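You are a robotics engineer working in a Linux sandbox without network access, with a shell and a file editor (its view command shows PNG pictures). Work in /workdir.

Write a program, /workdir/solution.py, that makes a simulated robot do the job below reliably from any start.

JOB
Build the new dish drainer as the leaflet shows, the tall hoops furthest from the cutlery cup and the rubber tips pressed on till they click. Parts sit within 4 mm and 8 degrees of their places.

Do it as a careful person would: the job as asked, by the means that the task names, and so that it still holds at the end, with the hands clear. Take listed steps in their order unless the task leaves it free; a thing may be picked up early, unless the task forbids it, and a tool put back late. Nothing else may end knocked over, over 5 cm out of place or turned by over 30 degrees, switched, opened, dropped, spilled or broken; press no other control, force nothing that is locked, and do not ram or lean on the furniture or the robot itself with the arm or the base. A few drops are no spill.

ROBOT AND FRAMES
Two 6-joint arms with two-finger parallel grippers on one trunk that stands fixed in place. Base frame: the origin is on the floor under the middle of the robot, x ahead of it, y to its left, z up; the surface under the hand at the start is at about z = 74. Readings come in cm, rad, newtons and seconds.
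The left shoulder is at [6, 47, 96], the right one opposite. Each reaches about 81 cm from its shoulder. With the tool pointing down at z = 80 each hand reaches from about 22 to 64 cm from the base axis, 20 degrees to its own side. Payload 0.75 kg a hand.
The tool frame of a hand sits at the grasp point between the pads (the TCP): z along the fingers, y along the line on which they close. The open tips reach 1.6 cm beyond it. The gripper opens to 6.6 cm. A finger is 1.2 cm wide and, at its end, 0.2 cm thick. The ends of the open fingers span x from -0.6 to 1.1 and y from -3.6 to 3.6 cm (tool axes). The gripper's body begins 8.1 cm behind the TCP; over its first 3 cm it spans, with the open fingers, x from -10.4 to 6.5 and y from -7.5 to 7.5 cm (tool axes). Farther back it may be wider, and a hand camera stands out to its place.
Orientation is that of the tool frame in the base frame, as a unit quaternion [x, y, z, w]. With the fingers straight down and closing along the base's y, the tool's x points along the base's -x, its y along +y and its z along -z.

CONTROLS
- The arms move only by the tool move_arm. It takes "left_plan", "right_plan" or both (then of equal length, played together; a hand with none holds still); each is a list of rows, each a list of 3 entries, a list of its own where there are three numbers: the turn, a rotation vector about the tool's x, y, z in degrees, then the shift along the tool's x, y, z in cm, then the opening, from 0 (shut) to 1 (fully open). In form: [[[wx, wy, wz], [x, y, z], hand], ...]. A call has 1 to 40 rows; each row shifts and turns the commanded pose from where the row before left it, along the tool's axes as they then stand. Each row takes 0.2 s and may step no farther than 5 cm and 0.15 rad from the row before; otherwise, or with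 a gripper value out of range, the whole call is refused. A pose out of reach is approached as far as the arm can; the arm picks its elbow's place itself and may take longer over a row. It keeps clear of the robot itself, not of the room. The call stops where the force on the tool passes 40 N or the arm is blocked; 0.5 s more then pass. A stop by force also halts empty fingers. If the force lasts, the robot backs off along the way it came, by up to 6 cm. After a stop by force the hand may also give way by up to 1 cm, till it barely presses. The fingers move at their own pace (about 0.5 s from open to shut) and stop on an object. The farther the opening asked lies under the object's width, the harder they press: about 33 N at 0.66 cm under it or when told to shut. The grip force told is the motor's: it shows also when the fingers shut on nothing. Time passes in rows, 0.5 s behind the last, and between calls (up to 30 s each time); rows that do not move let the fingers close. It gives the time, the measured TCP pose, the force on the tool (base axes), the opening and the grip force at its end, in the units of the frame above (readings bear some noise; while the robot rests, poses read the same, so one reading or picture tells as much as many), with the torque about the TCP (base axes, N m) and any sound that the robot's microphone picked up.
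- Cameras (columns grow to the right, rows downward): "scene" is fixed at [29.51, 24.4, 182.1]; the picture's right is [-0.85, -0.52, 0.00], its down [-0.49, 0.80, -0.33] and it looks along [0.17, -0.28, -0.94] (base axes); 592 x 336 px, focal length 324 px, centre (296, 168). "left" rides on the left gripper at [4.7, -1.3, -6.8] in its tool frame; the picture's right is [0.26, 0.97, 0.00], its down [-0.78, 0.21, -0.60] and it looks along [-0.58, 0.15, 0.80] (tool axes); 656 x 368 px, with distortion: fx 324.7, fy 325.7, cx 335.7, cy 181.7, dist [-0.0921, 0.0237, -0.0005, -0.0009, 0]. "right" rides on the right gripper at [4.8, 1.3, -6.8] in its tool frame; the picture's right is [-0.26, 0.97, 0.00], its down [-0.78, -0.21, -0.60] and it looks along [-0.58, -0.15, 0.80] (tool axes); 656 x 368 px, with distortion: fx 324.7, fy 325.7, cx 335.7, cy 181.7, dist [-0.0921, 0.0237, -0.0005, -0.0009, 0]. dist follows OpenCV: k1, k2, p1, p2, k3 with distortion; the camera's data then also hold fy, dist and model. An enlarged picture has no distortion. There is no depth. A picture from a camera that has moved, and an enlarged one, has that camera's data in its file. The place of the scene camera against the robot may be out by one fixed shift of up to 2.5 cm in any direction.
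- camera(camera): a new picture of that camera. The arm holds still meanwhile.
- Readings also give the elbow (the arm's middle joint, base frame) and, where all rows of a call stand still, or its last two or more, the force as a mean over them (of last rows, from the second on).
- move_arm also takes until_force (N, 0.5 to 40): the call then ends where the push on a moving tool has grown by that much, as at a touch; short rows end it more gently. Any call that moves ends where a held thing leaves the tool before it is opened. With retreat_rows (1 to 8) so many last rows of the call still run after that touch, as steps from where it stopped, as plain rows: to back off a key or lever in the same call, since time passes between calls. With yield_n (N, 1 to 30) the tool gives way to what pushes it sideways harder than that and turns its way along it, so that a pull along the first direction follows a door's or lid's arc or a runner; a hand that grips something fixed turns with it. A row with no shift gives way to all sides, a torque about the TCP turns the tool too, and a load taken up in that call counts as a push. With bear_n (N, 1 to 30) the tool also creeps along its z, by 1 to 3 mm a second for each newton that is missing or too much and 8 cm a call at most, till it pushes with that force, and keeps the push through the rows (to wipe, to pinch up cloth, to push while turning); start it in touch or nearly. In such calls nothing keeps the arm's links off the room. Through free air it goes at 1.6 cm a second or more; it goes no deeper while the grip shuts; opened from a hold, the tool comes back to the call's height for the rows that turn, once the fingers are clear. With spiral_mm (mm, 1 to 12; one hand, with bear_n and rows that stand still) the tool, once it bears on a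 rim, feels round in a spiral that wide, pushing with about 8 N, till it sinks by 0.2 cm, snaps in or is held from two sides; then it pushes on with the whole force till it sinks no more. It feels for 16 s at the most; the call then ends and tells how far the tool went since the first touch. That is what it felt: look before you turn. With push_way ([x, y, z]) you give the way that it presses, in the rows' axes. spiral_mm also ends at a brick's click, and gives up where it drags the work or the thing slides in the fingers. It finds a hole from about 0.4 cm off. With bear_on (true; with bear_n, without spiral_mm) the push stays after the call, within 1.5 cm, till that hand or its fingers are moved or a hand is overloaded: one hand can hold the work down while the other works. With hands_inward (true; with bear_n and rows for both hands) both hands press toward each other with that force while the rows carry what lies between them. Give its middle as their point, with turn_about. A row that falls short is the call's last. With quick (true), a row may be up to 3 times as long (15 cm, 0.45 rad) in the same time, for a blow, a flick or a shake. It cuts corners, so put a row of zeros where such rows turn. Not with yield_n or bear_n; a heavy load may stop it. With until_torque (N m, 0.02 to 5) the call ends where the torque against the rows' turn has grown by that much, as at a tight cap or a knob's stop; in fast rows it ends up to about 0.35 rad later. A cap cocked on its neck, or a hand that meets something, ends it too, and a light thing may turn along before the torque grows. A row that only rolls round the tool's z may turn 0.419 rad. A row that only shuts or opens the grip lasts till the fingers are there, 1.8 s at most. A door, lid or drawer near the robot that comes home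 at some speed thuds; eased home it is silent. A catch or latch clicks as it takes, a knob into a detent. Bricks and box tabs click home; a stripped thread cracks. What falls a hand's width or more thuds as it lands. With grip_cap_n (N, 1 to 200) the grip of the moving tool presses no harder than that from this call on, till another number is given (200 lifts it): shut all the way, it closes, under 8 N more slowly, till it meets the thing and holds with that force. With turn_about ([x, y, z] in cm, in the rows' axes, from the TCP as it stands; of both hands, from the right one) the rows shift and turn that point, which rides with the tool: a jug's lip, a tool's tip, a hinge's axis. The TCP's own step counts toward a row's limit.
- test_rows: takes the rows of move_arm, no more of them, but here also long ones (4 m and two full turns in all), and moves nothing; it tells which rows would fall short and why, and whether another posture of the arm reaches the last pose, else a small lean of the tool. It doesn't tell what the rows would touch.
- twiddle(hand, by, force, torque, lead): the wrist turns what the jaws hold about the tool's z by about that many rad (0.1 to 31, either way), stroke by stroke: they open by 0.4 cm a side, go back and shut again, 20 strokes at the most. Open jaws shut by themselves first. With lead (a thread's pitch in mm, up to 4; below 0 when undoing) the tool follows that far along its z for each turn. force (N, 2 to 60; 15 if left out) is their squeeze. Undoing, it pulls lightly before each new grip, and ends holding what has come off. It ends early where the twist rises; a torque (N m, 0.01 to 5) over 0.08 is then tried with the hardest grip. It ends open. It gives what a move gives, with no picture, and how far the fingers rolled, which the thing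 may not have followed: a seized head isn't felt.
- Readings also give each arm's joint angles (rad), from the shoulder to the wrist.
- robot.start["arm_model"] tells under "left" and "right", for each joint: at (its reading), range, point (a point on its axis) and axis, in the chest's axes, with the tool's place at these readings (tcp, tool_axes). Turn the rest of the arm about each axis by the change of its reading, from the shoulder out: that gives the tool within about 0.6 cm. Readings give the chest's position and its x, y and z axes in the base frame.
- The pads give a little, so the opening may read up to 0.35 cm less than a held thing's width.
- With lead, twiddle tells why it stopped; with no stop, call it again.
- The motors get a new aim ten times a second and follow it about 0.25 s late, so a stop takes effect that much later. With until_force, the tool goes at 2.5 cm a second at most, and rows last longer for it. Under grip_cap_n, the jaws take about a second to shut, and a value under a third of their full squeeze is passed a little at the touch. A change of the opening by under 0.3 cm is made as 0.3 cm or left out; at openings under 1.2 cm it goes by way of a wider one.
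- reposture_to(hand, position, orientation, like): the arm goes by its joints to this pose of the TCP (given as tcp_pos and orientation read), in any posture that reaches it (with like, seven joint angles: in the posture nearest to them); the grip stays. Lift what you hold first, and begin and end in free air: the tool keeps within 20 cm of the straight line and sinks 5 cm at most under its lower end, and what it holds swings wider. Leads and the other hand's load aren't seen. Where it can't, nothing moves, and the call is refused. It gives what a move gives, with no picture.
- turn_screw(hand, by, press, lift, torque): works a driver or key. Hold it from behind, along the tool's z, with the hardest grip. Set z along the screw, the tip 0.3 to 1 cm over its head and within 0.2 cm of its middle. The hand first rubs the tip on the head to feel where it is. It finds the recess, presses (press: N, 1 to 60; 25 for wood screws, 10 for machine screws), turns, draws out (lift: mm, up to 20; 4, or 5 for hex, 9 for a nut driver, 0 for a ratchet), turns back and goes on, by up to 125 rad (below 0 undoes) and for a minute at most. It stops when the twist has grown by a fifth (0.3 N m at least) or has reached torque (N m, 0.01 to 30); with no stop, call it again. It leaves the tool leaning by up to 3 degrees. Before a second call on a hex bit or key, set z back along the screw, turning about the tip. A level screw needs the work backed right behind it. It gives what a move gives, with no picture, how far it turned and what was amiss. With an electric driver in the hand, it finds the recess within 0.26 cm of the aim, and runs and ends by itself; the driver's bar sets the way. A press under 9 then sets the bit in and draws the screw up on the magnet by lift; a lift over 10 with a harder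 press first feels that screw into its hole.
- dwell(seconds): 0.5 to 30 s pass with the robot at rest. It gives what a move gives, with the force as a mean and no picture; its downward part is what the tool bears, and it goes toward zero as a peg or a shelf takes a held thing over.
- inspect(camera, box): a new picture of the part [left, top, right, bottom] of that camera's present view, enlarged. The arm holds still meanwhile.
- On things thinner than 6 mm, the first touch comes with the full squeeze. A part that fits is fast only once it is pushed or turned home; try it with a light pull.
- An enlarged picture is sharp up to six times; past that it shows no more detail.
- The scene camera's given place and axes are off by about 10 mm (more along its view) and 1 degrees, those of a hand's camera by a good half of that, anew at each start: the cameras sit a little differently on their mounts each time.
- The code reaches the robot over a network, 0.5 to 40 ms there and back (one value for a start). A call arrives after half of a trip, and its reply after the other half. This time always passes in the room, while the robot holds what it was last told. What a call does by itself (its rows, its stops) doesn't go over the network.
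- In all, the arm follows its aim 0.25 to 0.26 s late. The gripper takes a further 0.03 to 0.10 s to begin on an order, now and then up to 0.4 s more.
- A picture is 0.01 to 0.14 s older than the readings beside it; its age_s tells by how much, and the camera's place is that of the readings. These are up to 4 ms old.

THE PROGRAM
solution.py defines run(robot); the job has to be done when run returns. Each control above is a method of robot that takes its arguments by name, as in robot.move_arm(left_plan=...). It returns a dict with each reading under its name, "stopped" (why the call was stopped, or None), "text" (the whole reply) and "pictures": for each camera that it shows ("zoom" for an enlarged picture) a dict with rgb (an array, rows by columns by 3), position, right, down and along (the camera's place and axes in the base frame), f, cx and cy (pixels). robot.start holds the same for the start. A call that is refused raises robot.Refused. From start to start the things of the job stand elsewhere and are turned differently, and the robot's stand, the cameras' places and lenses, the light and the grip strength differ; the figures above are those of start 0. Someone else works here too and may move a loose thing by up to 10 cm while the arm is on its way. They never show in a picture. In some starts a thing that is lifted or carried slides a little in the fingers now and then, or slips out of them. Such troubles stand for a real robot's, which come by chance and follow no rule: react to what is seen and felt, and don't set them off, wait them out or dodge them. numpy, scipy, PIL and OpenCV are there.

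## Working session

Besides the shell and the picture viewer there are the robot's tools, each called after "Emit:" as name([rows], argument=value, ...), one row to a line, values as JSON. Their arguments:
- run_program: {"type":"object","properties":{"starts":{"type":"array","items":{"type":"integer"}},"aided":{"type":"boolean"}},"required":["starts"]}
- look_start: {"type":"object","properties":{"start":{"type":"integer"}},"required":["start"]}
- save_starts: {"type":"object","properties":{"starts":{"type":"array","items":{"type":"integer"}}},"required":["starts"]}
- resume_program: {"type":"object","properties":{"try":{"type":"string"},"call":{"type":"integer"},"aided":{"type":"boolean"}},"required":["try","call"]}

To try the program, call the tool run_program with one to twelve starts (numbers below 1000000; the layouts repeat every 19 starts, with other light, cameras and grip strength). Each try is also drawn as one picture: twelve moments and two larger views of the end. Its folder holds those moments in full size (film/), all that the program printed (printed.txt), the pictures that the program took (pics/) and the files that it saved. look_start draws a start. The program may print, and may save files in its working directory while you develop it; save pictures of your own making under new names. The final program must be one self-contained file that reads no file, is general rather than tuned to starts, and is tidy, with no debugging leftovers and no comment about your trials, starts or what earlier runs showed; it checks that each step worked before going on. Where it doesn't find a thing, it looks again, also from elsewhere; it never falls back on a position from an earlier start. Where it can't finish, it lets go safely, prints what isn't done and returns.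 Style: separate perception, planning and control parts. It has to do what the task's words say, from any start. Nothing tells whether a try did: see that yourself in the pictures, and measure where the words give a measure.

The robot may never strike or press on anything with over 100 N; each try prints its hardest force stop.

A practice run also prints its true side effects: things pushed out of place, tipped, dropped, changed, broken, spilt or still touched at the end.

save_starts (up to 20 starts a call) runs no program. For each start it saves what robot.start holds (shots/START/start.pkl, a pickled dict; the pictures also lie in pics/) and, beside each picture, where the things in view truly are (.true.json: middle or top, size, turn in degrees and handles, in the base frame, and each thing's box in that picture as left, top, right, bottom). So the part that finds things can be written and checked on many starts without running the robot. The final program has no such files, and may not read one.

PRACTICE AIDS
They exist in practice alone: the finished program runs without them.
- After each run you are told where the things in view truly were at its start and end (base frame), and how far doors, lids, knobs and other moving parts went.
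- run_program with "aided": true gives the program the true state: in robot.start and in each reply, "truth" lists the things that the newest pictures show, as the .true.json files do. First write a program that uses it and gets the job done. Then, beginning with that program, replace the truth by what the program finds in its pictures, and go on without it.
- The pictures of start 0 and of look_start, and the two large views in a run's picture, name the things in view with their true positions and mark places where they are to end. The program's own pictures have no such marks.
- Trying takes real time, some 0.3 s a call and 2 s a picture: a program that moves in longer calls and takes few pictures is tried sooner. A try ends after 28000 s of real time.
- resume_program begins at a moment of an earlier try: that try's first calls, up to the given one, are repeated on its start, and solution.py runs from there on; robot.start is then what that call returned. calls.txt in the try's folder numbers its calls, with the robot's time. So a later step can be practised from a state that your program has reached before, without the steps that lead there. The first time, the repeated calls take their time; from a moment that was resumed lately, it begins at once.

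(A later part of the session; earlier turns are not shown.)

```bash
cd /workdir && grep -v 'slow miss\|settle\|bear ' runs/061_start178/log.txt | cut -c1-210 | awk '$1>=150' | head -150
```

```text
 155  331    = measure right ->  fit q0.92 n179 v2 d0.064 step [-0.2 -0.6  0.1] [ 0.04  0.12 -0.16] 004_measure
 156  340    = park right ->  
 156  340   = _lower handle[52.40 21.44 75.54 h180 l0.6] -> True 
 156  340   LOWERED handle True 0.11 0.19
 163  351    = measure right ->  fit q0.98 n245 v2 d0.058 step [ 0.3 -0.4  0.5] [ 0.04 -0.01  0.18] 005_measure
 163  351   = at_rest handle[52.33 21.55 75.53 h180 l0.5] ->  
 163  351  SEATED handle [-0.02  0.02  0.18] lean 0.5 turn 0.5
 163  351  ==== seat 1 handle real 202
 163  351  = choose seat handle -> handle[56.00 33.38 74.52 h-177 l1.4] plan 2.2 l(3.0,-0.0,5.0 p46 l14 c0.2) pass r(-1.5,0.0,5.0 p29 l0 c0.0) 
 163  351  > pick handle[56.00 33.38 74.52 h-177 l1.4] l(3.0,-0.0,5.0 p46 l14 c0.2)
 167  361   = glance handle[56.00 33.38 74.52 h-177 l1.4] -> False fit q0.55 n83 v1 d0.149 step [-0.2 -0.1  0.6] [ 0.02 -0.08  0.  ] 006_glance
 173  377    = measure left ->  fit q1.15 n246 v2 d0.053 step [-0.9 -0.1 -0.2] [-0.03 -0.03 -0.09] 007_measure
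 173  377   = at_rest handle[56.03 33.41 74.43 h-177 l0.5] ->  
 180  387   gripped left 1.43
 181  389  = choose seat handle -> handle[56.19 33.41 77.00 h-177 l0.5] plan 2.1 l(2.9,-0.0,5.0 p47 l14 c0.0) pass r(-1.5,0.0,5.0 p29 l0 c0.0) 
 181  389  > hand_over handle[56.19 33.41 77.00 h-177 l0.5] r(-1.5,0.0,5.0 p29 l0 c0.0)
 182  393   = park right ->  
 187  408    = measure right ->  fit q1.18 n206 v2 d0.042 step [ 0.5 -0.2 -0.2] [-0.05 -0.09  0.07] 008_measure
 187  408   = in_hand handle[53.25 0.04 91.21 h83 l14.1] ->  
 194  419   gripped right 1.46
 196  422  = choose seat handle -> handle[53.31 0.09 91.20 h83 l14.3] plan 0.4 r(-1.4,-0.0,5.1 p30 l0 c0.0) insert r(-1.4,-0.0,5.1 p30 l0 c0.0) 
 196  422  > insert handle[53.31 0.09 91.20 h83 l14.3] seat handle r(-1.4,-0.0,5.1 p30 l0 c0.0)
 201  440    = measure left 0.80 1 ->  fit q0.99 n114 v1 d0.031 step [ 0.  -0.   0.1] [-0.01  0.04  0.  ] 009_measure
 201  440   = deck left -> 0.06 
 206  457    = measure left ->  fit q0.86 n226 v2 d0.069 step [-1.2  0.4 -1.5] [-0.11  0.04 -0.13] 010_measure
 206  457   = in_hand handle[52.04 -10.42 82.58 h0 l1.6] ->  
 211  462    = _line_up handle[52.08 -10.40 77.30 h-0 l0.2] -> 0.06 
 223  488    = measure left ->  fit q0.96 n225 v3 d0.053 step [-3.1 -0.3 -2.2] [ 0.19 -0.01  0.05] 011_measure
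 224  492    = park left ->  
 224  492   = _lower handle[52.12 -10.56 75.56 h-0 l3.6] -> True 
 224  492   LOWERED handle True 0.11 0.21
 232  506    = measure left ->  fit q1.12 n228 v2 d0.065 step [0.8 0.  0.1] [ 0.03 -0.06  0.18] 012_measure
 232  506   = at_rest handle[52.13 -10.51 75.53 h-0 l0.8] ->  
 232  506  SEATED handle [ 0.03 -0.1   0.17] lean 0.8 turn 0.1
 232  506  ==== seat 2 tall hoop real 280
 232  506  = choose seat tall hoop -> tall hoop[39.76 49.89 74.38 h3 l0.2] plan 0.0 l(0.0,0.0,9.3 p0 l0 c0.0) insert l(0.0,0.0,9.3 p0 l0 c0.0) 
 232  506  > pick tall hoop[39.76 49.89 74.38 h3 l0.2] l(0.0,0.0,9.3 p0 l0 c0.0)
 236  513   = glance tall hoop[39.69 49.88 74.37 h-177 l0.0] -> True fit q0.92 n79 v1 d0.137 step [ 0.1  0.1 -0.1] [0.06 0.01 0.  ] 013_glance
 240  518   gripped left 0.28
 241  520  = choose seat tall hoop -> tall hoop[39.58 49.87 76.78 h-177 l0.5] plan 0.0 l(-0.0,0.0,9.2 p0 l0 c0.0) insert l(-0.0,0.0,9.2 p0 l0 c0.0) 
 241  520  > insert tall hoop[39.58 49.87 76.78 h-177 l0.5] seat tall hoop l(-0.0,0.0,9.2 p0 l0 c0.0)
 245  532    = measure right 0.80 1 ->  fit q1.00 n140 v1 d0.036 step [-0.   0.  -0.1] [ 0.02  0.02 -0.01] 014_measure
 245  532   = deck right -> 0.06 
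 250  550    = measure right ->  fit q0.99 n305 v2 d0.034 step [-1.2 -0.4  0.1] [-0.13 -0.12  0.02] 015_measure
 250  550   = in_hand tall hoop[48.30 17.81 82.42 h-1 l1.6] ->  
 252  555   = park right ->  
 257  561    = _line_up tall hoop[48.34 18.08 77.27 h-0 l0.0] -> 0.01 
 265  579    = measure right ->  fit q0.98 n264 v2 d0.042 step [ 1.7 -0.1 -0.2] [-0.07  0.17 -0.19] 016_measure
 266  588    = park right ->  
 266  588   = _lower tall hoop[48.33 17.93 75.55 h-0 l1.4] -> True 
 266  588   LOWERED tall hoop True 0.15 0.20
 273  605    = measure right ->  fit q0.92 n287 v2 d0.038 step [ 2.6 -0.2 -0.2] [0.17 0.01 0.06] 017_measure
 273  605   = at_rest tall hoop[48.51 18.09 75.42 h-1 l2.7] ->  
 273  605  SEATED tall hoop [ 0.15 -0.21  0.06] lean 2.7 turn -0.2
 273  605  ==== seat 3 tall hoop real 330
 273  605  = choose seat tall hoop -> tall hoop[40.19 41.15 74.39 h3 l0.9] plan 1.1 l(1.2,0.1,9.9 p14 l14 c0.0) insert l(1.2,0.1,9.9 p14 l14 c0.4) 
 273  605  > pick tall hoop[40.19 41.15 74.39 h3 l0.9] l(1.2,0.1,9.9 p14 l14 c0.0)
 276  612   = glance tall hoop[40.09 41.13 74.37 h-177 l0.9] -> True fit q0.96 n78 v1 d0.142 step [-0.1  0.3  0.2] [ 0.04 -0.02  0.  ] 018_glance
 279  616   gripped left 0.46
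 280  618  = choose seat tall hoop -> tall hoop[39.91 41.19 76.74 h-177 l0.9] plan 1.5 l(1.3,-0.0,9.9 p14 l14 c0.0) insert l(1.3,-0.0,9.9 p14 l14 c0.8) 
 280  618  > insert tall hoop[39.91 41.19 76.74 h-177 l0.9] seat tall hoop l(1.3,-0.0,9.9 p14 l14 c0.8)
 281  622   = park right ->  
 284  633    = measure right 0.80 1 ->  fit q0.99 n123 v1 d0.038 step [-0.   0.  -0.1] [-0.04  0.05  0.  ] 019_measure
 284  633   = deck right -> 0.09 
 289  643    = measure right ->  fit q0.96 n213 v2 d0.039 step [ 0.2 -0.7 -0.2] [ 0.04  0.13 -0.09] 020_measure
 289  643   = in_hand tall hoop[48.28 15.59 81.87 h180 l0.5] ->  
 290  647   = park right ->  
 305  662    = _line_up tall hoop[48.41 15.42 77.28 h180 l0.2] -> 0.11 
 312  677    = measure right ->  fit q0.99 n169 v2 d0.049 step [-0.9 -0.3 -0.2] [0.03 0.11 0.17] 021_measure
 313  682    = park right ->  
 313  682   = _lower tall hoop[48.33 15.56 75.52 h180 l0.7] -> True 
 313  682   LOWERED tall hoop True 0.10 0.16
 320  704    = measure right ->  fit q0.89 n273 v2 d0.053 step [-2.5 -0.1  0.4] [0.09 0.09 0.15] 022_measure
 320  704   = at_rest tall hoop[48.23 15.39 75.51 h180 l2.5] ->  
 320  704  SEATED tall hoop [-0.08 -0.3   0.15] lean 2.5 turn 0.4
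 320  704  ==== seat 4 tall hoop real 388
 320  704  = choose seat tall hoop -> tall hoop[55.11 50.59 74.43 h-177 l0.3] plan 1.7 l(0.0,0.0,9.9 p0 l0 c0.0) insert l(0.0,0.0,9.9 p0 l0 c1.4) 
 320  704  > pick tall hoop[55.11 50.59 74.43 h-177 l0.3] l(0.0,0.0,9.9 p0 l0 c0.0)
 323  708   = glance tall hoop[55.06 50.50 74.43 h3 l0.1] -> True fit q0.96 n84 v1 d0.122 step [-0.2 -0.   0.1] [ 0.06 -0.13  0.  ] 023_glance
 332  717   gripped left 0.46
 333  719  = choose seat tall hoop -> tall hoop[54.84 50.56 76.85 h3 l0.3] plan 1.6 l(-0.0,0.1,9.9 p0 l0 c0.0) insert l(-0.0,0.1,9.9 p0 l0 c1.3) 
 333  719  > insert tall hoop[54.84 50.56 76.85 h3 l0.3] seat tall hoop l(-0.0,0.1,9.9 p0 l0 c1.3)
 334  726   = park right ->  
 335  734   !! move_arm stopped in row 31 (left hand): the held thing left the tool; the commanded pose is now the measured one heard: thud, thud | stopped in row 31 (left hand): the held thing left the tool; t
 335  734   FOLLOW FAILED left from [-0.08  0.58  1.35  0.02  1.19 -0.06] aim [-0.08  0.55  1.32  0.03  1.2  -0.06] path [[0.1, 0.29, 1.01, 0.07, 1.4, -0.61], [0.68, 0.72, 0.72, 0.03, 1.67, -2.5]] 2 at [ 0.57  
 335  734  X insert the left arm was stopped: stopped in row 31 (left hand): the held thing left the tool; the commanded pose is now the measured one 
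 335  734  PRINT Looking again, as the left arm was stopped: stopped in row 31 (left hand): the held thing left the tool; the commanded pose is now the measured one.
 335  734  > recover tall hoop[52.23 17.40 91.02 h-152 l4.9] False
 336  735   > find_anew tall hoop[52.23 17.38 91.04 h-152 l5.0]
 341  745     = measure left 0.80 1 ->  fit q0.94 n150 v1 d0.036 step [-0.  -0.   0.1] [-0.03  0.01 -0.01] 024_measure
 341  745    = deck left -> 0.04 
 341  745    > survey 
 353  772     find tall hoop 1 of 1 [40.01 25.74 74.91 h-168 l81.2] 025_find
 353  772  = choose seat tall hoop -> tall hoop[40.01 25.74 74.91 h-168 l81.2] plan 5.1 l(4.5,0.8,1.2 p90 l0 c0.0) pass r(-4.5,-0.6,6.5 p50 l0 c0.3) 
 353  772  > pick tall hoop[40.01 25.74 74.91 h-168 l81.2] l(4.5,0.8,1.2 p90 l0 c0.0)
 357  789   = glance tall hoop[40.02 25.70 74.92 h12 l81.4] -> True fit q0.95 n97 v1 d0.089 step [-0.   0.1  0.1] [-0.04 -0.    0.  ] 026_glance
 363  795   gripped left 0.46
 366  798  = choose seat tall hoop -> tall hoop[39.98 25.76 77.38 h12 l81.6] plan 5.1 l(4.5,0.8,1.3 p89 l0 c0.0) pass r(-4.5,-0.6,6.5 p50 l0 c0.3) 
 366  798  > hand_over tall hoop[39.98 25.76 77.38 h12 l81.6] r(-4.5,-0.6,6.5 p50 l0 c0.3)
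 369  809   = park right ->  
 371  819   X park the left arm finds no way aside 
 371  819  X hand_over the left arm finds no way aside 
 371  819  PRINT Looking again, as the left arm finds no way aside.
 371  819  > recover tall hoop[40.04 25.72 77.44 h12 l81.6] False
 374  852  = choose seat tall hoop -> tall hoop[40.18 25.64 77.52 h12 l81.5] plan 5.1 l(4.5,0.8,1.3 p89 l0 c0.0) pass r(-4.5,-0.6,6.5 p50 l0 c0.3) 
 374  852  > hand_over tall hoop[40.18 25.64 77.52 h12 l81.5] r(-4.5,-0.6,6.5 p50 l0 c0.3)
 377  863   = park right ->  
 379  873   X park the left arm finds no way aside 
 379  873  X hand_over the left arm finds no way aside 
 379  873  PRINT Looking again, as the left arm finds no way aside.
 379  873  > recover tall hoop[40.18 25.62 77.56 h12 l81.5] False
 382  906  = choose seat tall hoop -> tall hoop[40.21 25.59 77.64 h12 l81.5] plan 5.4 l(4.5,0.8,1.3 p89 l0 c0.0) pass r(-4.5,-0.6,6.5 p50 l0 c0.3) 
 382  906  > hand_over tall hoop[40.21 25.59 77.64 h12 l81.5] r(-4.5,-0.6,6.5 p50 l0 c0.3)
 385  917   = park right ->  
 387  928   X park the left arm finds no way aside 
 387  928  X hand_over the left arm finds no way aside 
 387  928  PRINT Looking again, as the left arm finds no way aside.
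 387  928  > recover tall hoop[40.22 25.57 77.68 h12 l81.4] False
 390  961  = choose seat tall hoop -> tall hoop[40.16 25.58 78.70 h12 l81.5] plan 5.5 l(4.5,0.8,1.3 p89 l0 c0.0) pass r(-4.5,-0.6,6.5 p50 l0 c0.3) 
 390  961  > hand_over tall hoop[40.16 25.58 78.70 h12 l81.5] r(-4.5,-0.6,6.5 p50 l0 c0.3)
 393  974   = park right ->  
 395  985   X park the left arm finds no way aside 
 395  985  X hand_over the left arm finds no way aside 
 395  985  PRINT Looking again, as the left arm finds no way aside.
 395  985  > recover tall hoop[40.17 25.55 78.77 h12 l81.5] False
 398 1018  = choose seat tall hoop -> tall hoop[40.16 25.57 78.85 h12 l81.5] plan 5.8 l(4.5,0.8,1.3 p89 l0 c0.0) pass r(-2.5,-0.2,9.8 p41 l29 c1.2) 
 398 1018  > hand_over tall hoop[40.16 25.57 78.85 h12 l81.5] r(-2.5,-0.2,9.8 p41 l29 c1.2)
 401 1030   = park right ->  
 403 1041   X park the left arm finds no way aside 
 403 1041  X hand_over the left arm finds no way aside 
 403 1041  PRINT Looking again, as the left arm finds no way aside.
 403 1041  > recover tall hoop[40.19 25.55 78.95 h12 l81.5] False
 406 1074  = choose seat tall hoop -> tall hoop[40.23 25.52 79.03 h12 l81.4] plan 5.8 l(4.5,0.8,1.3 p89 l0 c0.0) pass r(-4.5,-0.6,6.5 p50 l0 c0.3) 
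 406 1074  > hand_over tall hoop[40.23 25.52 79.03 h12 l81.4] r(-4.5,-0.6,6.5 p50 l0 c0.3)
 409 1086   = park right ->  
 411 1097   X park the left arm finds no way aside 
 411 1097  X hand_over the left arm finds no way aside 
 411 1097  PRINT Looking again, as the left arm finds no way aside.
 411 1097  > recover tall hoop[40.25 25.49 79.07 h12 l81.4] False
 414 1130  = choose seat tall hoop -> tall hoop[40.25 25.49 79.14 h12 l81.4] plan 5.7 l(4.5,0.8,1.3 p89 l0 c0.0) pass r(-2.5,-0.2,9.8 p41 l29 c1.1) 
 414 1130  > put_away tall hoop[40.25 25.49 79.14 h12 l81.4]
 421 1138  PRINT Looking again, as the tall hoop has to be taken up anew.
 421 1138  > recover tall hoop[39.92 25.67 75.11 h12 l81.4] False
 426 1149    = measure left ->  fit q0.86 n361 v2 d0.030 step [ 0.3 -0.6  0.5] [-0.01 -0.17 -0.04] 027_measure
 426 1149   = at_rest tall hoop[39.93 25.69 74.94 h11 l81.8] ->  
 426 1149  = choose seat tall hoop -> tall hoop[55.55 41.97 74.43 h-177 l0.6] plan 1.7 l(0.0,0.0,9.9 p0 l0 c0.0) insert l(0.0,0.0,9.9 p0 l0 c1.4) 
 426 1149  > pick tall hoop[55.55 41.97 74.43 h-177 l0.6] l(0.0,0.0,9.9 p0 l0 c0.0)
 430 1155   = glance tall hoop[55.50 41.95 74.42 h-177 l0.2] -> True fit q0.88 n82 v1 d0.130 step [-0.5  0.1  0.2] [ 0.04 -0.11  0.  ] 028_glance
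 434 1160   gripped left 0.46
 435 1162  = choose seat tall hoop -> tall hoop[55.42 41.97 76.86 h-177 l0.2] plan 1.1 l(-0.1,0.2,9.9 p0 l0 c0.0) insert l(-0.1,0.2,9.9 p0 l0 c0.8) 
```

```bash
cd /workdir && cat src/56_plan.py src/72_mover.py
```

```text
# ======================================================================================
# Planning: how a part gets to its place
# ======================================================================================
# A part is held by first, and goes to second by this way: "insert", "rest" or "pass".
Plan = collections.namedtuple("Plan", "cost first way second")
NO_PLAN = Plan(np.inf, None, None, None)


def cheapest(plans):
    return min(plans, key=lambda plan: plan.cost, default=NO_PLAN)


def hold_on_deck(world, arm):
    """The best hold of this arm on the deck's ledge."""
    stances = Stances(Space(world, arm, others=[]), grasps(LEDGE), world.deck @ LEDGE_PLACE)
    hold = min(map(stances.hold, range(len(stances.choices))), key=lambda hold: hold.cost + hold.grasp.skew)
    if hold.frame is None:
        raise Trouble("the deck cannot be reached")
    return hold


class Planner:
    """Plans the way of one part to a pose: in one hand, from hand to hand, or by a rest on the table."""

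    PASS_COST, REST_COST = 1.6, 2.5

    def __init__(self, world, part, goal, hold=None):
        self.world, self.part, self.goal, self.kind = world, part, goal, part.kind
        self.spaces = {hand: Space(world, arm, [part], [], loaded=False) for hand, arm in world.arms.items()}
        self.all = grasps(part.kind)
        if part.holder and not hold:
            hold = Hold(0.0, part.holder, part.grasp.moved(inverse(part.relative)), part.pose)
        self.starts = {hold.arm.hand: InAir(hold.arm, [hold.grasp], hold.frame)} if hold else self._stances(part.pose)

    def _ratings(self, choices, share):
        """The costs of these grasps, with this share of their skew. After mishaps, other grasps get their chance."""
        chance = np.random.default_rng(self.part.mishaps).uniform(0, max(self.part.mishaps - 1, 0), len(choices))
        return np.array([grasp.risk + share * grasp.skew for grasp in choices]) + chance * (len(choices) > 1)

    def _stances(self, frame):
        choices = grasps_when_fallen(self.kind) if fallen(frame) else self.all
        return {hand: Stances(space, choices, frame, 0.1 * fallen(frame)) for hand, space in self.spaces.items()}

    def _carry(self, starts, frame, way):
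        """The best plan that takes the part to frame in one hand."""
        best = NO_PLAN
        for hand, firsts in starts.items():
            seconds = Stances(self.spaces[hand], firsts.choices, frame, 0.15 if self.part.holder else 0.0)
            extras = self._ratings(firsts.choices, 1)
            bounds = extras + firsts.least + seconds.least
            for index in np.argsort(bounds):
                if bounds[index] >= best.cost - 0.1:
                    break
                second = seconds.hold(index)
                if extras[index] + second.cost < best.cost:
                    first = firsts.hold(index)
                    best = cheapest([best, Plan(extras[index] + first.cost + second.cost, first, way, second)])
        return best

    def meeting(self, first, second):
        """A pose of the part in the air at which the arms of these two holds can both grip it, or None."""
        holds = (first, second)
        a, b = (hold.grasp.frame for hold in holds)
        own = pose(axes(a[:3, 2] + b[:3, 2] + 1e-3 * a[:3, 0], a[:3, 2] - b[:3, 2]), (a[:3, 3] + b[:3, 3]) / 2)
        frames = np.array([pose(rot_z(yaw) @ rot_x(roll) @ axes(bearing(0, tilt), Y * SIDE[first.arm.hand]), [x, 0, 0])
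                           for yaw in (-0.4, 0, 0.4) for roll in (-0.4, 0, 0.4) for tilt in np.arange(-0.6, 2.0, 0.3)
                           for x in self.world.leaflet[0, 3] - np.array([12, 6, 0])]) @ inverse(own)
        frames[:, 2, 3] += self.world.table + 23
        postures = [hold.arm.chain.reach(frames @ np.array([hold.grasp.frame, backed(hold.grasp.frame, 9)])[:, None])
                    for hold in holds]
        room = np.min([hold.arm.chain.room(qs).min(axis=0) for hold, qs in zip(holds, postures)], axis=0)
        costs = sum(0.1 * qs[0, :, 3] ** 2 + 0.02 * qs[0, :, 5] ** 2 for qs in postures) - 2 * np.minimum(room, 0.45)
        for k in [k for k in np.argsort(costs) if room[k] > 0.08][:25]:
            stands = [(qs[0, k], hold.grasp.opening) for hold, qs in zip(holds, postures)]
            if all(self.spaces[hold.arm.hand].roomy(*stand) for hold, stand in zip(holds, stands)):
                beside = Space(self.world, second.arm, self.world.parts, first.arm.shape(*stands[0]))
                if beside.clearance(*stands[1]) > 0.3:
                    return frames[k]
        return None

    def _pairs(self, firsts, seconds, extras):
        """Pairs of holds whose hands come from different sides, with their costs; roughly the cheapest first."""
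        own = np.array([grasp.frame for grasp in firsts.choices])[:, None, None]
        first_extras, alike = self._ratings(firsts.choices, 0.1), turns(self.kind)[::max(1, self.kind.turns // 12)]
        frames = alike @ np.array([grasp.frame for grasp in self.all])[:, None]
        spread = np.arccos(np.clip(np.sum(frames[..., :3, 2] * own[..., :3, 2], axis=-1), -1, 1))
        apart = np.linalg.norm(frames[..., :3, 3] - own[..., :3, 3], axis=-1) * np.sin(spread / 2)
        costs = self.PASS_COST + first_extras[:, None, None] + extras[:, None] + 0.8 * np.maximum(1.3 - spread, 0)
        bounds = costs + firsts.least[:, None, None] + seconds.least[:, None]
        bounds = np.where((spread > 0.7) & (apart > 1.5), bounds, np.inf)
        order = np.argsort(bounds, axis=None)[:np.isfinite(bounds).sum()]
        for i, k, turn in zip(*np.unravel_index(order, bounds.shape)):
            second = seconds.hold(k)
            if np.isfinite(second.cost) and np.isfinite((first := firsts.hold(i)).cost):
                yield (bounds[i, k, turn], costs[i, k, turn] + first.cost + second.cost,
                       first, second._replace(grasp=second.grasp.moved(frames[k, turn])))

    def _pass(self, firsts, seconds, extras, limit):
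        """The best plan that costs less than limit and passes the part from one hand to the other."""
        best, patience = NO_PLAN._replace(cost=limit), 6000
        for bound, cost, first, second in self._pairs(firsts, seconds, extras):
            if bound >= best.cost - 0.2 or patience < 0:
                break
            if cost < best.cost - 0.1:
                clearance = hands_apart(first.grasp, second.grasp, first.arm.hand)
                cost, patience = cost + 1.5 * (1.5 - clearance) ** 2, patience - (8 if best.way else 1)
                if clearance > 0.5 and cost < best.cost:
                    frame, patience = self.meeting(first, second), patience - 20
                    best = best if frame is None else Plan(cost, first, "pass", second._replace(frame=frame))
        return best if best.way else NO_PLAN

    def _passes(self, limit):
        for hand, firsts in self.starts.items():
            seconds = Stances(self.spaces[OTHER[hand]], self.all, self.goal)
            yield self._pass(firsts, seconds, self._ratings(self.all, 1), limit)

    def _relays(self):
        """Plans that pass the part to the other hand, only to take it back with a better grasp."""
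        random = np.random.default_rng(0)
        for _, (hand, firsts) in itertools.product(range(6), self.starts.items()):
            extras = self._ratings(self.all, 0) + random.exponential(20, len(self.all))
            there = self._pass(firsts, InAir(self.world.arms[OTHER[hand]], self.all), extras, np.inf)
            if there.way:
                back = Planner(self.world, self.part, self.goal, there.second).plan(roundabout=False)
                if back.way:
                    yield there._replace(cost=there.cost + back.cost)

    def _set_downs(self, turn, room=19.0):
        """Plans that set the part down, so turned against the deck, on the free table in front of that."""
        world, corners = self.world, self.kind.body.corners @ turn.T
        low, high = corners.min(axis=0), corners.max(axis=0)
        for u, v in sorted(itertools.product((0, -5, 5, -10, 10), (2.5, 4)), key=lambda spot: abs(spot[0]) - spot[1]):
            spot = world.deck @ pose(turn, [u - (low[0] + high[0]) / 2, -12 - v - high[1], -low[2]])
            outline = apply(spot, self.kind.body.box)
            if outline[:, 0].min() > world.leaflet[0, 3] - room and all(
                    body.clearance(frame, outline, 9) > 2.3 for body, frame in world.things([self.part])):
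                if (down := self._carry(self.starts, spot, "rest")).way:
                    yield down

    def _rests(self):
        """Plans that stand the part on the table, where a hand can take it on."""
        for down in self._set_downs(np.eye(3)):
            if (on := self._carry(self._stances(down.second.frame), self.goal, "insert")).way:
                yield down._replace(cost=self.REST_COST + down.cost + on.cost)

    def _layings(self):
        """Plans that lay a fallen part on its side, at a place and in a direction from which it can be taken on."""
        for yaw, side in itertools.product(np.radians(range(0, 360, 45)), (rot_x(np.pi / 2), rot_y(np.pi / 2))):
            if self.kind.body.hollow or side[0, 0] > 0.5:
                for down in itertools.islice(self._set_downs(rot_z(yaw) @ side), 0, None, 3):
                    on = copy.copy(self)
                    on.starts = self._stances(down.second.frame)
                    if (onward := on.plan(roundabout=False)).way:
                        yield down._replace(cost=self.REST_COST + down.cost + onward.cost)

    def way_down(self):
        """The plan that gets a held part out of the hand: back to where it was taken from, or onto the table,
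        either as it rests best or as it hangs from a hand that points down, or else back however it sits by now."""
        part = self.part
        if (back := self._carry(self.starts, part.home, "rest")).way:
            return back
        rests = [np.eye(3)] if self.kind.stands else [rot_x(np.pi / 2), rot_x(-np.pi / 2)]
        hanging = [rot_y(pitch) @ axes(-Z, Y) @ part.relative[:3, :3] for pitch in (0, 0.5, -0.5)]
        yaws = [rot_z(yaw) for yaw in np.radians([0, 180, 90, 270, 45, 135, 225, 315])]
        downs = (down for turn in rests + hanging for yaw in yaws for down in self._set_downs(yaw @ turn, 20.7))
        askew = part.home @ part.grasp.frame @ part.relative
        sunk = apply(part.home, part.body.corners)[:, 2].min() - apply(askew, part.body.corners)[:, 2].min()
        return next(downs, None) or self._carry(self.starts, shifted(askew, max(sunk, 0) * Z), "rest")

    def plan(self, limit=np.inf, roundabout=True):
        """The best plan, if it costs less than limit. Roundabout ways are sought only where there is no other."""
        best = self._carry(self.starts, self.goal, "insert")
        if self.kind is not TIP and min(best.cost, limit) > self.PASS_COST + 0.5:
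            best = cheapest([best, *self._passes(min(best.cost, limit))])
        if self.kind.stands and min(best.cost, limit) > self.REST_COST + 1.5:
            best = cheapest([best, *itertools.islice(self._rests(), 2)])
        if roundabout and np.isinf(min(best.cost, limit)):
            best = next(itertools.chain(self._relays() if self.kind is not TIP else (),
                                        self._layings() if fallen(self.part.pose) else ()), NO_PLAN)
        return best
# ======================================================================================
# Control: moving through free air
# ======================================================================================
class Mover:
    """Takes the arms from place to place, clear of the things and of each other."""

    def __init__(self, world):
        self.world = world

    def withdraw(self, arm):
        """Takes an arm out from among the things: an empty hand first back along its fingers, then up and inward."""
        space = Space(self.world, arm)
        inward = unit(Z + unit(arm.chain.shoulder - arm.tool[:3, 3]))
        back = [] if self.world.held_by(arm) else [(0.9, -arm.tool[:3, 2], STAND_OFF)]
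        for wanted, direction, most in [*back, (0.8 * ROOMY, Z, 17), (0.9, inward, 10)]:
            if space.clearance(arm.q, arm.opening) < wanted:
                with contextlib.suppress(OutOfReach):
                    arm.glide(space.way_out(arm.tool, direction, arm.opening, most=most), 7)

    def disentangle(self, arm):
        """Draws a held part away from things that it lies against or under, whichever way gains the most room."""
        space, ways = Space(self.world, arm), list(itertools.product(np.radians(range(0, 360, 30)), (1.65, 2.4)))
        for _ in range(3):
            if space.clearance(arm.q, arm.opening) < 0.5:
                ends = [space.way_out(arm.tool, bearing(*way), arm.opening, most=12) for way in ways]
                arm.glide(max(ends, key=lambda tool: space.clearance(arm.chain.reach(tool), arm.opening)), 4)
                self.withdraw(arm)

    def travel(self, arm, q):
        """Goes to these readings. Tells whether there was a way."""
        if not arm.in_step:
            arm.synchronise()
        path = Route(Space(self.world, arm), arm.q, q, arm.opening).waypoints(arm.trail)
        if path is not None and abs(q - arm.q).max() > 0.002:
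            arm.trail.extend([arm.q, *path[:-1]])
            arm.trim *= 0.3
            arm.follow(path, 0.7 if self.world.held_by(arm) else 1.0, pause=1, learn=0.5)
            arm.in_step &= bool(abs(arm.q - q).max() < 0.03)
        return path is not None

    def park(self, arm):
        """Takes an arm up and to its own side."""
        self.withdraw(arm)
        for x, y, z in [(30, 40, 34), (24, 46, 38), (38, 34, 38)]:
            if self.travel(arm, arm.chain.reach(pose(axes(-Z, Y), [x, -y * SIDE[arm.hand], self.world.table + z]))):
                return
        raise Trouble(f"the {arm.hand} arm finds no way aside")

    def make_room(self, arm, tools):
        """Takes the other arm aside if it is idle and would be near this one at any of these poses."""
        other, things = arm.partner, [*self.world.parts, DECK]
        near, alone = Space(self.world, arm, things), Space(self.world, arm, things, [])
        postures = [] if self.world.held_by(other) else arm.chain.reach(np.array(tools))
        if any(near.clearance(q, arm.opening) < alone.clearance(q, arm.opening) for q in postures):
            self.park(other)

    def bring(self, arm, tool, onward=()):
        """Goes to this pose; the other arm makes room for that, and for going on to the onward poses."""
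        other, q = arm.partner, arm.chain.reach(tool)
        self.withdraw(arm)
        self.make_room(arm, [tool, *onward])
        for aside in [other] * (not self.world.held_by(other)) + [arm]:
            if self.travel(arm, q):
                return
            self.park(aside)
        if not self.travel(arm, q):
            raise Trouble(f"the {arm.hand} arm finds no free way")
```

```bash
cd /workdir && grep -v 'slow miss\|settle\|bear \|measure \|park right' runs/061_start178/log.txt | cut -c1-190 | awk '$1>=435' | grep -v 'deck right\|deck left\|_line_up\|LOWERED' | head -150
```

```text
 435 1162  = choose seat tall hoop -> tall hoop[55.42 41.97 76.86 h-177 l0.2] plan 1.1 l(-0.1,0.2,9.9 p0 l0 c0.0) insert l(-0.1,0.2,9.9 p0 l0 c0.8) 
 435 1162  > insert tall hoop[55.42 41.97 76.86 h-177 l0.2] seat tall hoop l(-0.1,0.2,9.9 p0 l0 c0.8)
 445 1195   = in_hand tall hoop[48.31 13.05 81.45 h179 l2.2] ->  
 459 1215   = _lower tall hoop[48.53 12.82 75.54 h179 l1.3] -> True 
 467 1240   = at_rest tall hoop[48.23 12.83 75.48 h180 l0.1] ->  
 467 1240  SEATED tall hoop [-0.06 -0.06  0.12] lean 0.1 turn 0.4
 467 1240  ==== seat 5 tall hoop real 984
 467 1240  = choose seat tall hoop -> tall hoop[39.93 25.69 74.94 h11 l81.8] plan 5.0 l(4.9,0.7,0.9 p110 l0 c0.0) pass r(-1.4,-0.2,9.8 p41 l29 c0.2) 
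 467 1240  > pick tall hoop[39.93 25.69 74.94 h11 l81.8] l(4.9,0.7,0.9 p110 l0 c0.0)
 470 1245   = glance tall hoop[39.96 25.68 74.91 h11 l82.0] -> True fit q0.95 n123 v1 d0.076 step [-0.1  0.2  0.1] [-0.02  0.02  0.01] 033_glance
 474 1250   gripped left 0.46
 477 1254  = choose seat tall hoop -> tall hoop[40.20 25.70 77.52 h11 l82.0] plan 4.9 l(4.9,0.6,0.9 p110 l0 c0.0) pass r(-1.4,-0.2,9.8 p41 l29 c0.2) 
 477 1254  > hand_over tall hoop[40.20 25.70 77.52 h11 l82.0] r(-1.4,-0.2,9.8 p41 l29 c0.2)
 483 1278   X park the left arm finds no way aside 
 483 1278  X hand_over the left arm finds no way aside 
 483 1278  PRINT Looking again, as the left arm finds no way aside.
 483 1278  > recover tall hoop[40.25 25.72 77.57 h11 l82.0] False
 486 1311  = choose seat tall hoop -> tall hoop[40.28 25.74 77.66 h11 l81.9] plan 4.9 l(4.9,0.6,0.9 p110 l0 c0.0) pass r(0.1,0.1,9.3 p41 l29 c0.9) 
 486 1311  > hand_over tall hoop[40.28 25.74 77.66 h11 l81.9] r(0.1,0.1,9.3 p41 l29 c0.9)
 491 1331   X park the left arm finds no way aside 
 491 1331  X hand_over the left arm finds no way aside 
 491 1331  PRINT Looking again, as the left arm finds no way aside.
 491 1331  > recover tall hoop[40.36 25.84 77.72 h11 l82.1] False
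 494 1364  = choose seat tall hoop -> tall hoop[40.39 26.00 78.68 h11 l82.4] plan 5.2 l(4.9,0.6,0.9 p110 l0 c0.0) pass r(-2.6,-0.1,9.8 p46 l14 c0.8) 
 494 1364  > hand_over tall hoop[40.39 26.00 78.68 h11 l82.4] r(-2.6,-0.1,9.8 p46 l14 c0.8)
 499 1389   X park the left arm finds no way aside 
 499 1389  X hand_over the left arm finds no way aside 
 499 1389  PRINT Looking again, as the left arm finds no way aside.
 499 1389  > recover tall hoop[40.45 26.07 78.77 h11 l82.5] False
 502 1422  = choose seat tall hoop -> tall hoop[40.53 26.16 78.85 h10 l82.6] plan 4.8 l(4.9,0.6,0.9 p110 l0 c0.0) pass r(1.0,-0.2,9.8 p41 l29 c0.3) 
 502 1422  > hand_over tall hoop[40.53 26.16 78.85 h10 l82.6] r(1.0,-0.2,9.8 p41 l29 c0.3)
 507 1445   X park the left arm finds no way aside 
 507 1445  X hand_over the left arm finds no way aside 
 507 1445  PRINT Looking again, as the left arm finds no way aside.
 507 1445  > recover tall hoop[40.59 26.14 78.91 h11 l82.6] False
 510 1478  = choose seat tall hoop -> tall hoop[40.62 26.18 79.03 h10 l82.6] plan 5.1 l(4.9,0.6,0.9 p110 l0 c0.0) pass r(0.9,-0.1,9.7 p52 l29 c0.6) 
 510 1478  > hand_over tall hoop[40.62 26.18 79.03 h10 l82.6] r(0.9,-0.1,9.7 p52 l29 c0.6)
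 515 1502   X park the left arm finds no way aside 
 515 1502  X hand_over the left arm finds no way aside 
 515 1502  PRINT Looking again, as the left arm finds no way aside.
 515 1502  > recover tall hoop[40.67 26.22 79.12 h10 l82.6] False
 518 1535  = choose seat tall hoop -> tall hoop[40.75 26.31 79.14 h10 l82.7] plan 5.0 l(4.9,0.6,0.9 p110 l0 c0.0) pass r(-2.2,0.1,9.3 p41 l29 c0.4) 
 518 1535  > hand_over tall hoop[40.75 26.31 79.14 h10 l82.7] r(-2.2,0.1,9.3 p41 l29 c0.4)
 524 1564   = park left ->  
 533 1583   = in_hand tall hoop[40.83 3.03 96.19 h35 l102.1] ->  
 547 1601   gripped right 0.0
 548 1602  X hand_over the fingers did not close on the tall hoop 
 548 1602  PRINT Looking again, as the fingers did not close on the tall hoop.
 548 1602  > recover tall hoop[40.85 2.94 96.14 h35 l102.1] False
 552 1610  = choose seat tall hoop -> tall hoop[40.86 2.95 101.23 h35 l102.0] plan 4.9 l(5.1,0.3,0.8 p134 l4 c0.0) pass r(-2.6,-0.1,9.8 p46 l14 c0.9) 
 552 1610  > put_away tall hoop[40.86 2.95 101.23 h35 l102.0]
 557 1619   !! move_arm None heard: thud 
 558 1622   !! move_arm None heard: thud, thud 
 558 1622  PRINT Looking again, as the tall hoop has to be taken up anew.
 558 1622  > recover tall hoop[33.81 4.57 84.21 h103 l162.6] False
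 567 1640   X at_rest the tall hoop is not where it was 
 567 1640  X recover the tall hoop is not where it was 
 567 1640  PRINT Looking again, as the tall hoop is not where it was.
 567 1640  > recover tall hoop[33.81 4.57 84.21 h103 l162.6] True
 567 1640   > find_anew tall hoop[33.81 4.57 84.21 h103 l162.6]
 590 1672     = _deck_anew left ->  
 596 1679    > survey 
 608 1709     find tall hoop 0 of 1 039_find
 608 1709     find low hoop 4 of 4 [55.76 37.73 74.35 h-177 l0.4] [40.39 36.99 74.31 h3 l0.5] [55.36 46.31 74.34 h3 l1.1] [39.96 45.61 74.34 h3 l0.5] 
 623 1751     find cup 1 of 1 [50.41 -21.22 74.34 h-1 l0.5] 
 623 1751     find sponge dish 1 of 1 [46.50 -32.41 74.29 h178 l0.5] 
 623 1751     find divider 1 of 1 [55.48 -32.56 74.34 h-90 l0.2] 
 623 1751     find post 3 of 3 [62.31 -29.66 74.38 h58 l0.1] [62.29 -18.73 74.37 h52 l0.7] [62.42 -24.17 74.36 h60 l0.5] 
 623 1751     find tip 3 of 3 [38.54 -29.20 74.33 h-74 l0.1] [38.61 -23.69 74.36 h58 l0.2] [38.73 -18.23 74.34 h-138 l0.3] 
 636 1790     find tall hoop 1 of 1 [46.01 -5.23 75.82 h101 l93.1] 040_find
 640 1804     = at_rest tip[38.53 -29.26 74.43 h-74 l0.3] ->  
 640 1804     PRINT WAY tip [38.54 -29.20 74.33 h-74 l0.1] -> [38.54 -29.26 74.40 h-0 l0.1] 1.14 1.14 1.14 042_way
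 645 1826     = at_rest tip[38.65 -23.75 74.43 h58 l0.2] ->  
 645 1826     PRINT WAY tip [38.61 -23.69 74.36 h58 l0.2] -> [38.65 -23.75 74.43 h58 l0.2] 1.14 1.14 1.14 044_way
 649 1831     = at_rest tip[38.76 -18.21 74.39 h-138 l1.1] ->  
 649 1831     PRINT WAY tip [38.73 -18.23 74.34 h-138 l0.3] -> [38.76 -18.21 74.39 h-138 l1.1] 1.14 1.14 1.14 046_way
 649 1831  = choose seat tall hoop -> tall hoop[46.01 -5.23 75.82 h101 l93.1] plan 3.3 r(4.7,-0.8,7.0 p90 l0 c0.0) pass l(0.0,0.0,9.9 p0 l0 c0.2) 
 649 1831  > pick tall hoop[46.01 -5.23 75.82 h101 l93.1] r(4.7,-0.8,7.0 p90 l0 c0.0)
 653 1839   = glance tall hoop[45.99 -5.36 75.87 h101 l93.3] -> True fit q0.77 n107 v1 d0.099 step [-0.3  0.2  0.4] [-0.02  0.05 -0.01] 047_glance
 659 1846   gripped right 0.46
 661 1851  = choose seat tall hoop -> tall hoop[45.94 -5.41 85.46 h101 l93.6] plan 3.3 r(4.8,-0.8,6.9 p89 l0 c0.0) pass l(0.0,0.0,9.9 p0 l0 c0.2) 
 661 1851  > hand_over tall hoop[45.94 -5.41 85.46 h101 l93.6] l(0.0,0.0,9.9 p0 l0 c0.2)
 666 1870   = in_hand tall hoop[52.47 -5.37 89.20 h-11 l48.1] ->  
 673 1886   gripped left 0.46
 675 1889  = choose seat tall hoop -> tall hoop[52.60 -5.42 89.13 h-11 l48.0] plan 0.5 l(-0.1,-0.0,9.8 p0 l0 c0.0) insert l(-0.1,-0.0,9.8 p0 l0 c0.2) 
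 675 1889  > insert tall hoop[52.60 -5.42 89.13 h-11 l48.0] seat tall hoop l(-0.1,-0.0,9.8 p0 l0 c0.2)
 685 1917   = in_hand tall hoop[46.06 13.17 81.66 h0 l0.6] ->  
 709 1957   = _lower tall hoop[46.23 13.23 75.63 h1 l0.1] -> True 
 716 1970   = at_rest tall hoop[46.20 13.36 75.50 h1 l2.4] ->  
 716 1970  SEATED tall hoop [-0.04 -0.19  0.14] lean 2.4 turn 0.0
 716 1970  ==== seat 6 low hoop real 1657
 716 1970  = choose seat low hoop -> low hoop[39.96 45.61 74.34 h3 l0.5] plan 2.1 l(1.3,0.2,6.3 p33 l29 c0.0) insert l(1.3,0.2,6.3 p33 l29 c0.6) 
 716 1970  > pick low hoop[39.96 45.61 74.34 h3 l0.5] l(1.3,0.2,6.3 p33 l29 c0.0)
 719 1980   = glance low hoop[39.89 45.62 74.34 h-177 l0.4] -> True fit q0.85 n74 v1 d0.122 step [-0.1 -0.2  0. ] [-0.04 -0.02 -0.  ] 053_glance
 723 1984   gripped left 0.46
 724 1986  = choose seat low hoop -> low hoop[39.90 45.71 76.69 h-177 l0.6] plan 2.6 l(1.3,-0.0,6.3 p33 l30 c0.0) insert l(1.3,-0.0,6.3 p33 l30 c1.2) 
 724 1986  > insert low hoop[39.90 45.71 76.69 h-177 l0.6] seat low hoop l(1.3,-0.0,6.3 p33 l30 c1.2)
 735 2010   = in_hand low hoop[46.13 10.81 81.59 h-179 l1.6] ->  
 753 2044   = _lower low hoop[46.16 10.73 75.72 h-179 l0.2] -> True 
 761 2064   = at_rest low hoop[46.23 10.59 75.38 h-179 l0.3] ->  
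 761 2064  SEATED low hoop [-0.02 -0.14  0.03] lean 0.3 turn -0.1
 761 2064  ==== seat 7 low hoop real 1706
 761 2064  = choose seat low hoop -> low hoop[40.39 36.99 74.31 h3 l0.5] plan 0.4 l(0.0,0.0,6.4 p0 l0 c0.0) insert l(0.0,0.0,6.4 p0 l0 c0.1) 
 761 2064  > pick low hoop[40.39 36.99 74.31 h3 l0.5] l(0.0,0.0,6.4 p0 l0 c0.0)
 766 2075   = glance low hoop[40.38 36.86 74.31 h-175 l0.5] -> True fit q0.77 n73 v1 d0.120 step [ 0.1 -0.  -2. ] [ 0.03 -0.11  0.  ] 058_glance
 770 2080   gripped left 0.48
 771 2082  = choose seat low hoop -> low hoop[40.29 36.94 76.74 h-175 l0.6] plan 0.4 l(-0.0,-0.1,6.4 p0 l0 c0.0) insert l(-0.0,-0.1,6.4 p0 l0 c0.1) 
 771 2082  > insert low hoop[40.29 36.94 76.74 h-175 l0.6] seat low hoop l(-0.0,-0.1,6.4 p0 l0 c0.1)
 781 2115   = in_hand low hoop[46.06 8.39 81.62 h1 l1.7] ->  
 801 2146   = _lower low hoop[46.29 8.01 75.70 h1 l1.1] -> True 
 808 2158   = at_rest low hoop[46.21 8.05 75.43 h1 l1.5] ->  
 808 2158  SEATED low hoop [-0.06 -0.18  0.07] lean 1.5 turn 0.1
 808 2158  ==== seat 8 low hoop real 1752
 808 2158  = choose seat low hoop -> low hoop[55.36 46.31 74.34 h3 l1.1] plan 0.9 l(1.2,0.0,6.4 p0 l0 c0.0) insert l(1.2,0.0,6.4 p0 l0 c0.4) 
 808 2158  > pick low hoop[55.36 46.31 74.34 h3 l1.1] l(1.2,0.0,6.4 p0 l0 c0.0)
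 811 2166   = glance low hoop[55.36 46.25 74.34 h3 l1.1] -> True fit q0.97 n64 v1 d0.122 step [-0.2 -0.   0.1] [ 0.02 -0.09  0.  ] 063_glance
 816 2172   gripped left 0.46
 817 2174  = choose seat low hoop -> low hoop[55.36 46.24 76.97 h3 l1.3] plan 1.0 l(1.1,-0.0,6.3 p0 l0 c0.0) insert l(1.1,-0.0,6.3 p0 l0 c0.6) 
 817 2174  > insert low hoop[55.36 46.24 76.97 h3 l1.3] seat low hoop l(1.1,-0.0,6.3 p0 l0 c0.6)
 826 2204   = in_hand low hoop[45.66 5.73 81.13 h-179 l3.4] ->  
 845 2236   = _lower low hoop[46.28 5.39 75.58 h-180 l0.6] -> True 
 853 2256   = at_rest low hoop[46.22 5.55 75.40 h-179 l1.2] ->  
 853 2256  SEATED low hoop [-0.11 -0.05  0.04] lean 1.2 turn 0.1
 853 2256  ==== seat 9 low hoop real 1798
 853 2256  = choose seat low hoop -> low hoop[55.76 37.73 74.35 h-177 l0.4] plan 0.6 l(0.1,0.0,6.4 p14 l0 c0.0) insert l(0.1,0.0,6.4 p14 l0 c0.3) 
 853 2256  > pick low hoop[55.76 37.73 74.35 h-177 l0.4] l(0.1,0.0,6.4 p14 l0 c0.0)
 856 2263   = glance low hoop[55.82 37.74 74.36 h-177 l0.6] -> True fit q0.87 n67 v1 d0.119 step [-0.  -0.3  0.2] [-0.04  0.   -0.  ] 068_glance
 860 2268   gripped left 0.46
 861 2270  = choose seat low hoop -> low hoop[55.81 37.68 76.88 h-178 l0.8] plan 0.7 l(0.1,-0.0,6.4 p15 l0 c0.0) insert l(0.1,-0.0,6.4 p15 l0 c0.4) 
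 861 2270  > insert low hoop[55.81 37.68 76.88 h-178 l0.8] seat low hoop l(0.1,-0.0,6.4 p15 l0 c0.4)
 870 2295   = in_hand low hoop[46.25 3.05 81.53 h-179 l0.8] ->  
 900 2339   = _lower low hoop[46.32 2.94 75.46 h-179 l0.9] -> True 
 907 2357   = at_rest low hoop[46.44 2.86 75.49 h-179 l0.4] ->  
 907 2357  SEATED low hoop [ 0.09 -0.09  0.13] lean 0.4 turn -0.0
 907 2357  ==== seat 10 post real 1848
 907 2357  = choose seat post -> post[62.31 -29.66 74.38 h58 l0.1] plan 3.6 r(0.5,0.0,4.1 p60 l0 c1.4) pass l(0.1,-0.0,10.0 p30 l0 c0.0) 
 907 2357  > pick post[62.31 -29.66 74.38 h58 l0.1] r(0.5,0.0,4.1 p60 l0 c1.4)
 911 2372   = glance post[62.38 -29.68 74.38 h-93 l0.2] -> True fit q1.82 n47 v1 d0.149 step [0.  0.2 0.1] [-0.   -0.08  0.  ] 073_glance
 918 2379   gripped right 1.26
 919 2381  = choose seat post -> post[62.46 -29.70 77.03 h-93 l0.3] plan 2.2 r(0.5,-0.0,4.0 p60 l0 c0.0) pass l(0.1,-0.0,10.0 p30 l0 c0.0) 
 919 2381  > hand_over post[62.46 -29.70 77.03 h-93 l0.3] l(0.1,-0.0,10.0 p30 l0 c0.0)
 920 2384   = park left ->  
 928 2403   = in_hand post[54.12 -1.20 89.33 h-94 l23.0] ->  
 935 2415   gripped left 1.26
 937 2418  = choose seat post -> post[54.17 -1.30 89.20 h-94 l23.1] plan 0.2 l(0.2,0.1,10.0 p29 l0 c0.0) insert l(0.2,0.1,10.0 p29 l0 c0.0) 
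 937 2418  > insert post[54.17 -1.30 89.20 h-94 l23.1] seat post l(0.2,0.1,10.0 p29 l0 c0.0)
 948 2454   = in_hand post[58.82 12.23 82.84 h-29 l1.4] ->  
 973 2513   = _lower post[58.46 12.16 75.66 h-28 l1.7] -> True 
 981 2526   = at_rest post[58.49 12.30 75.36 h-29 l0.2] ->  
 981 2526  SEATED post [0.06 0.03 0.  ] lean 0.2 
```

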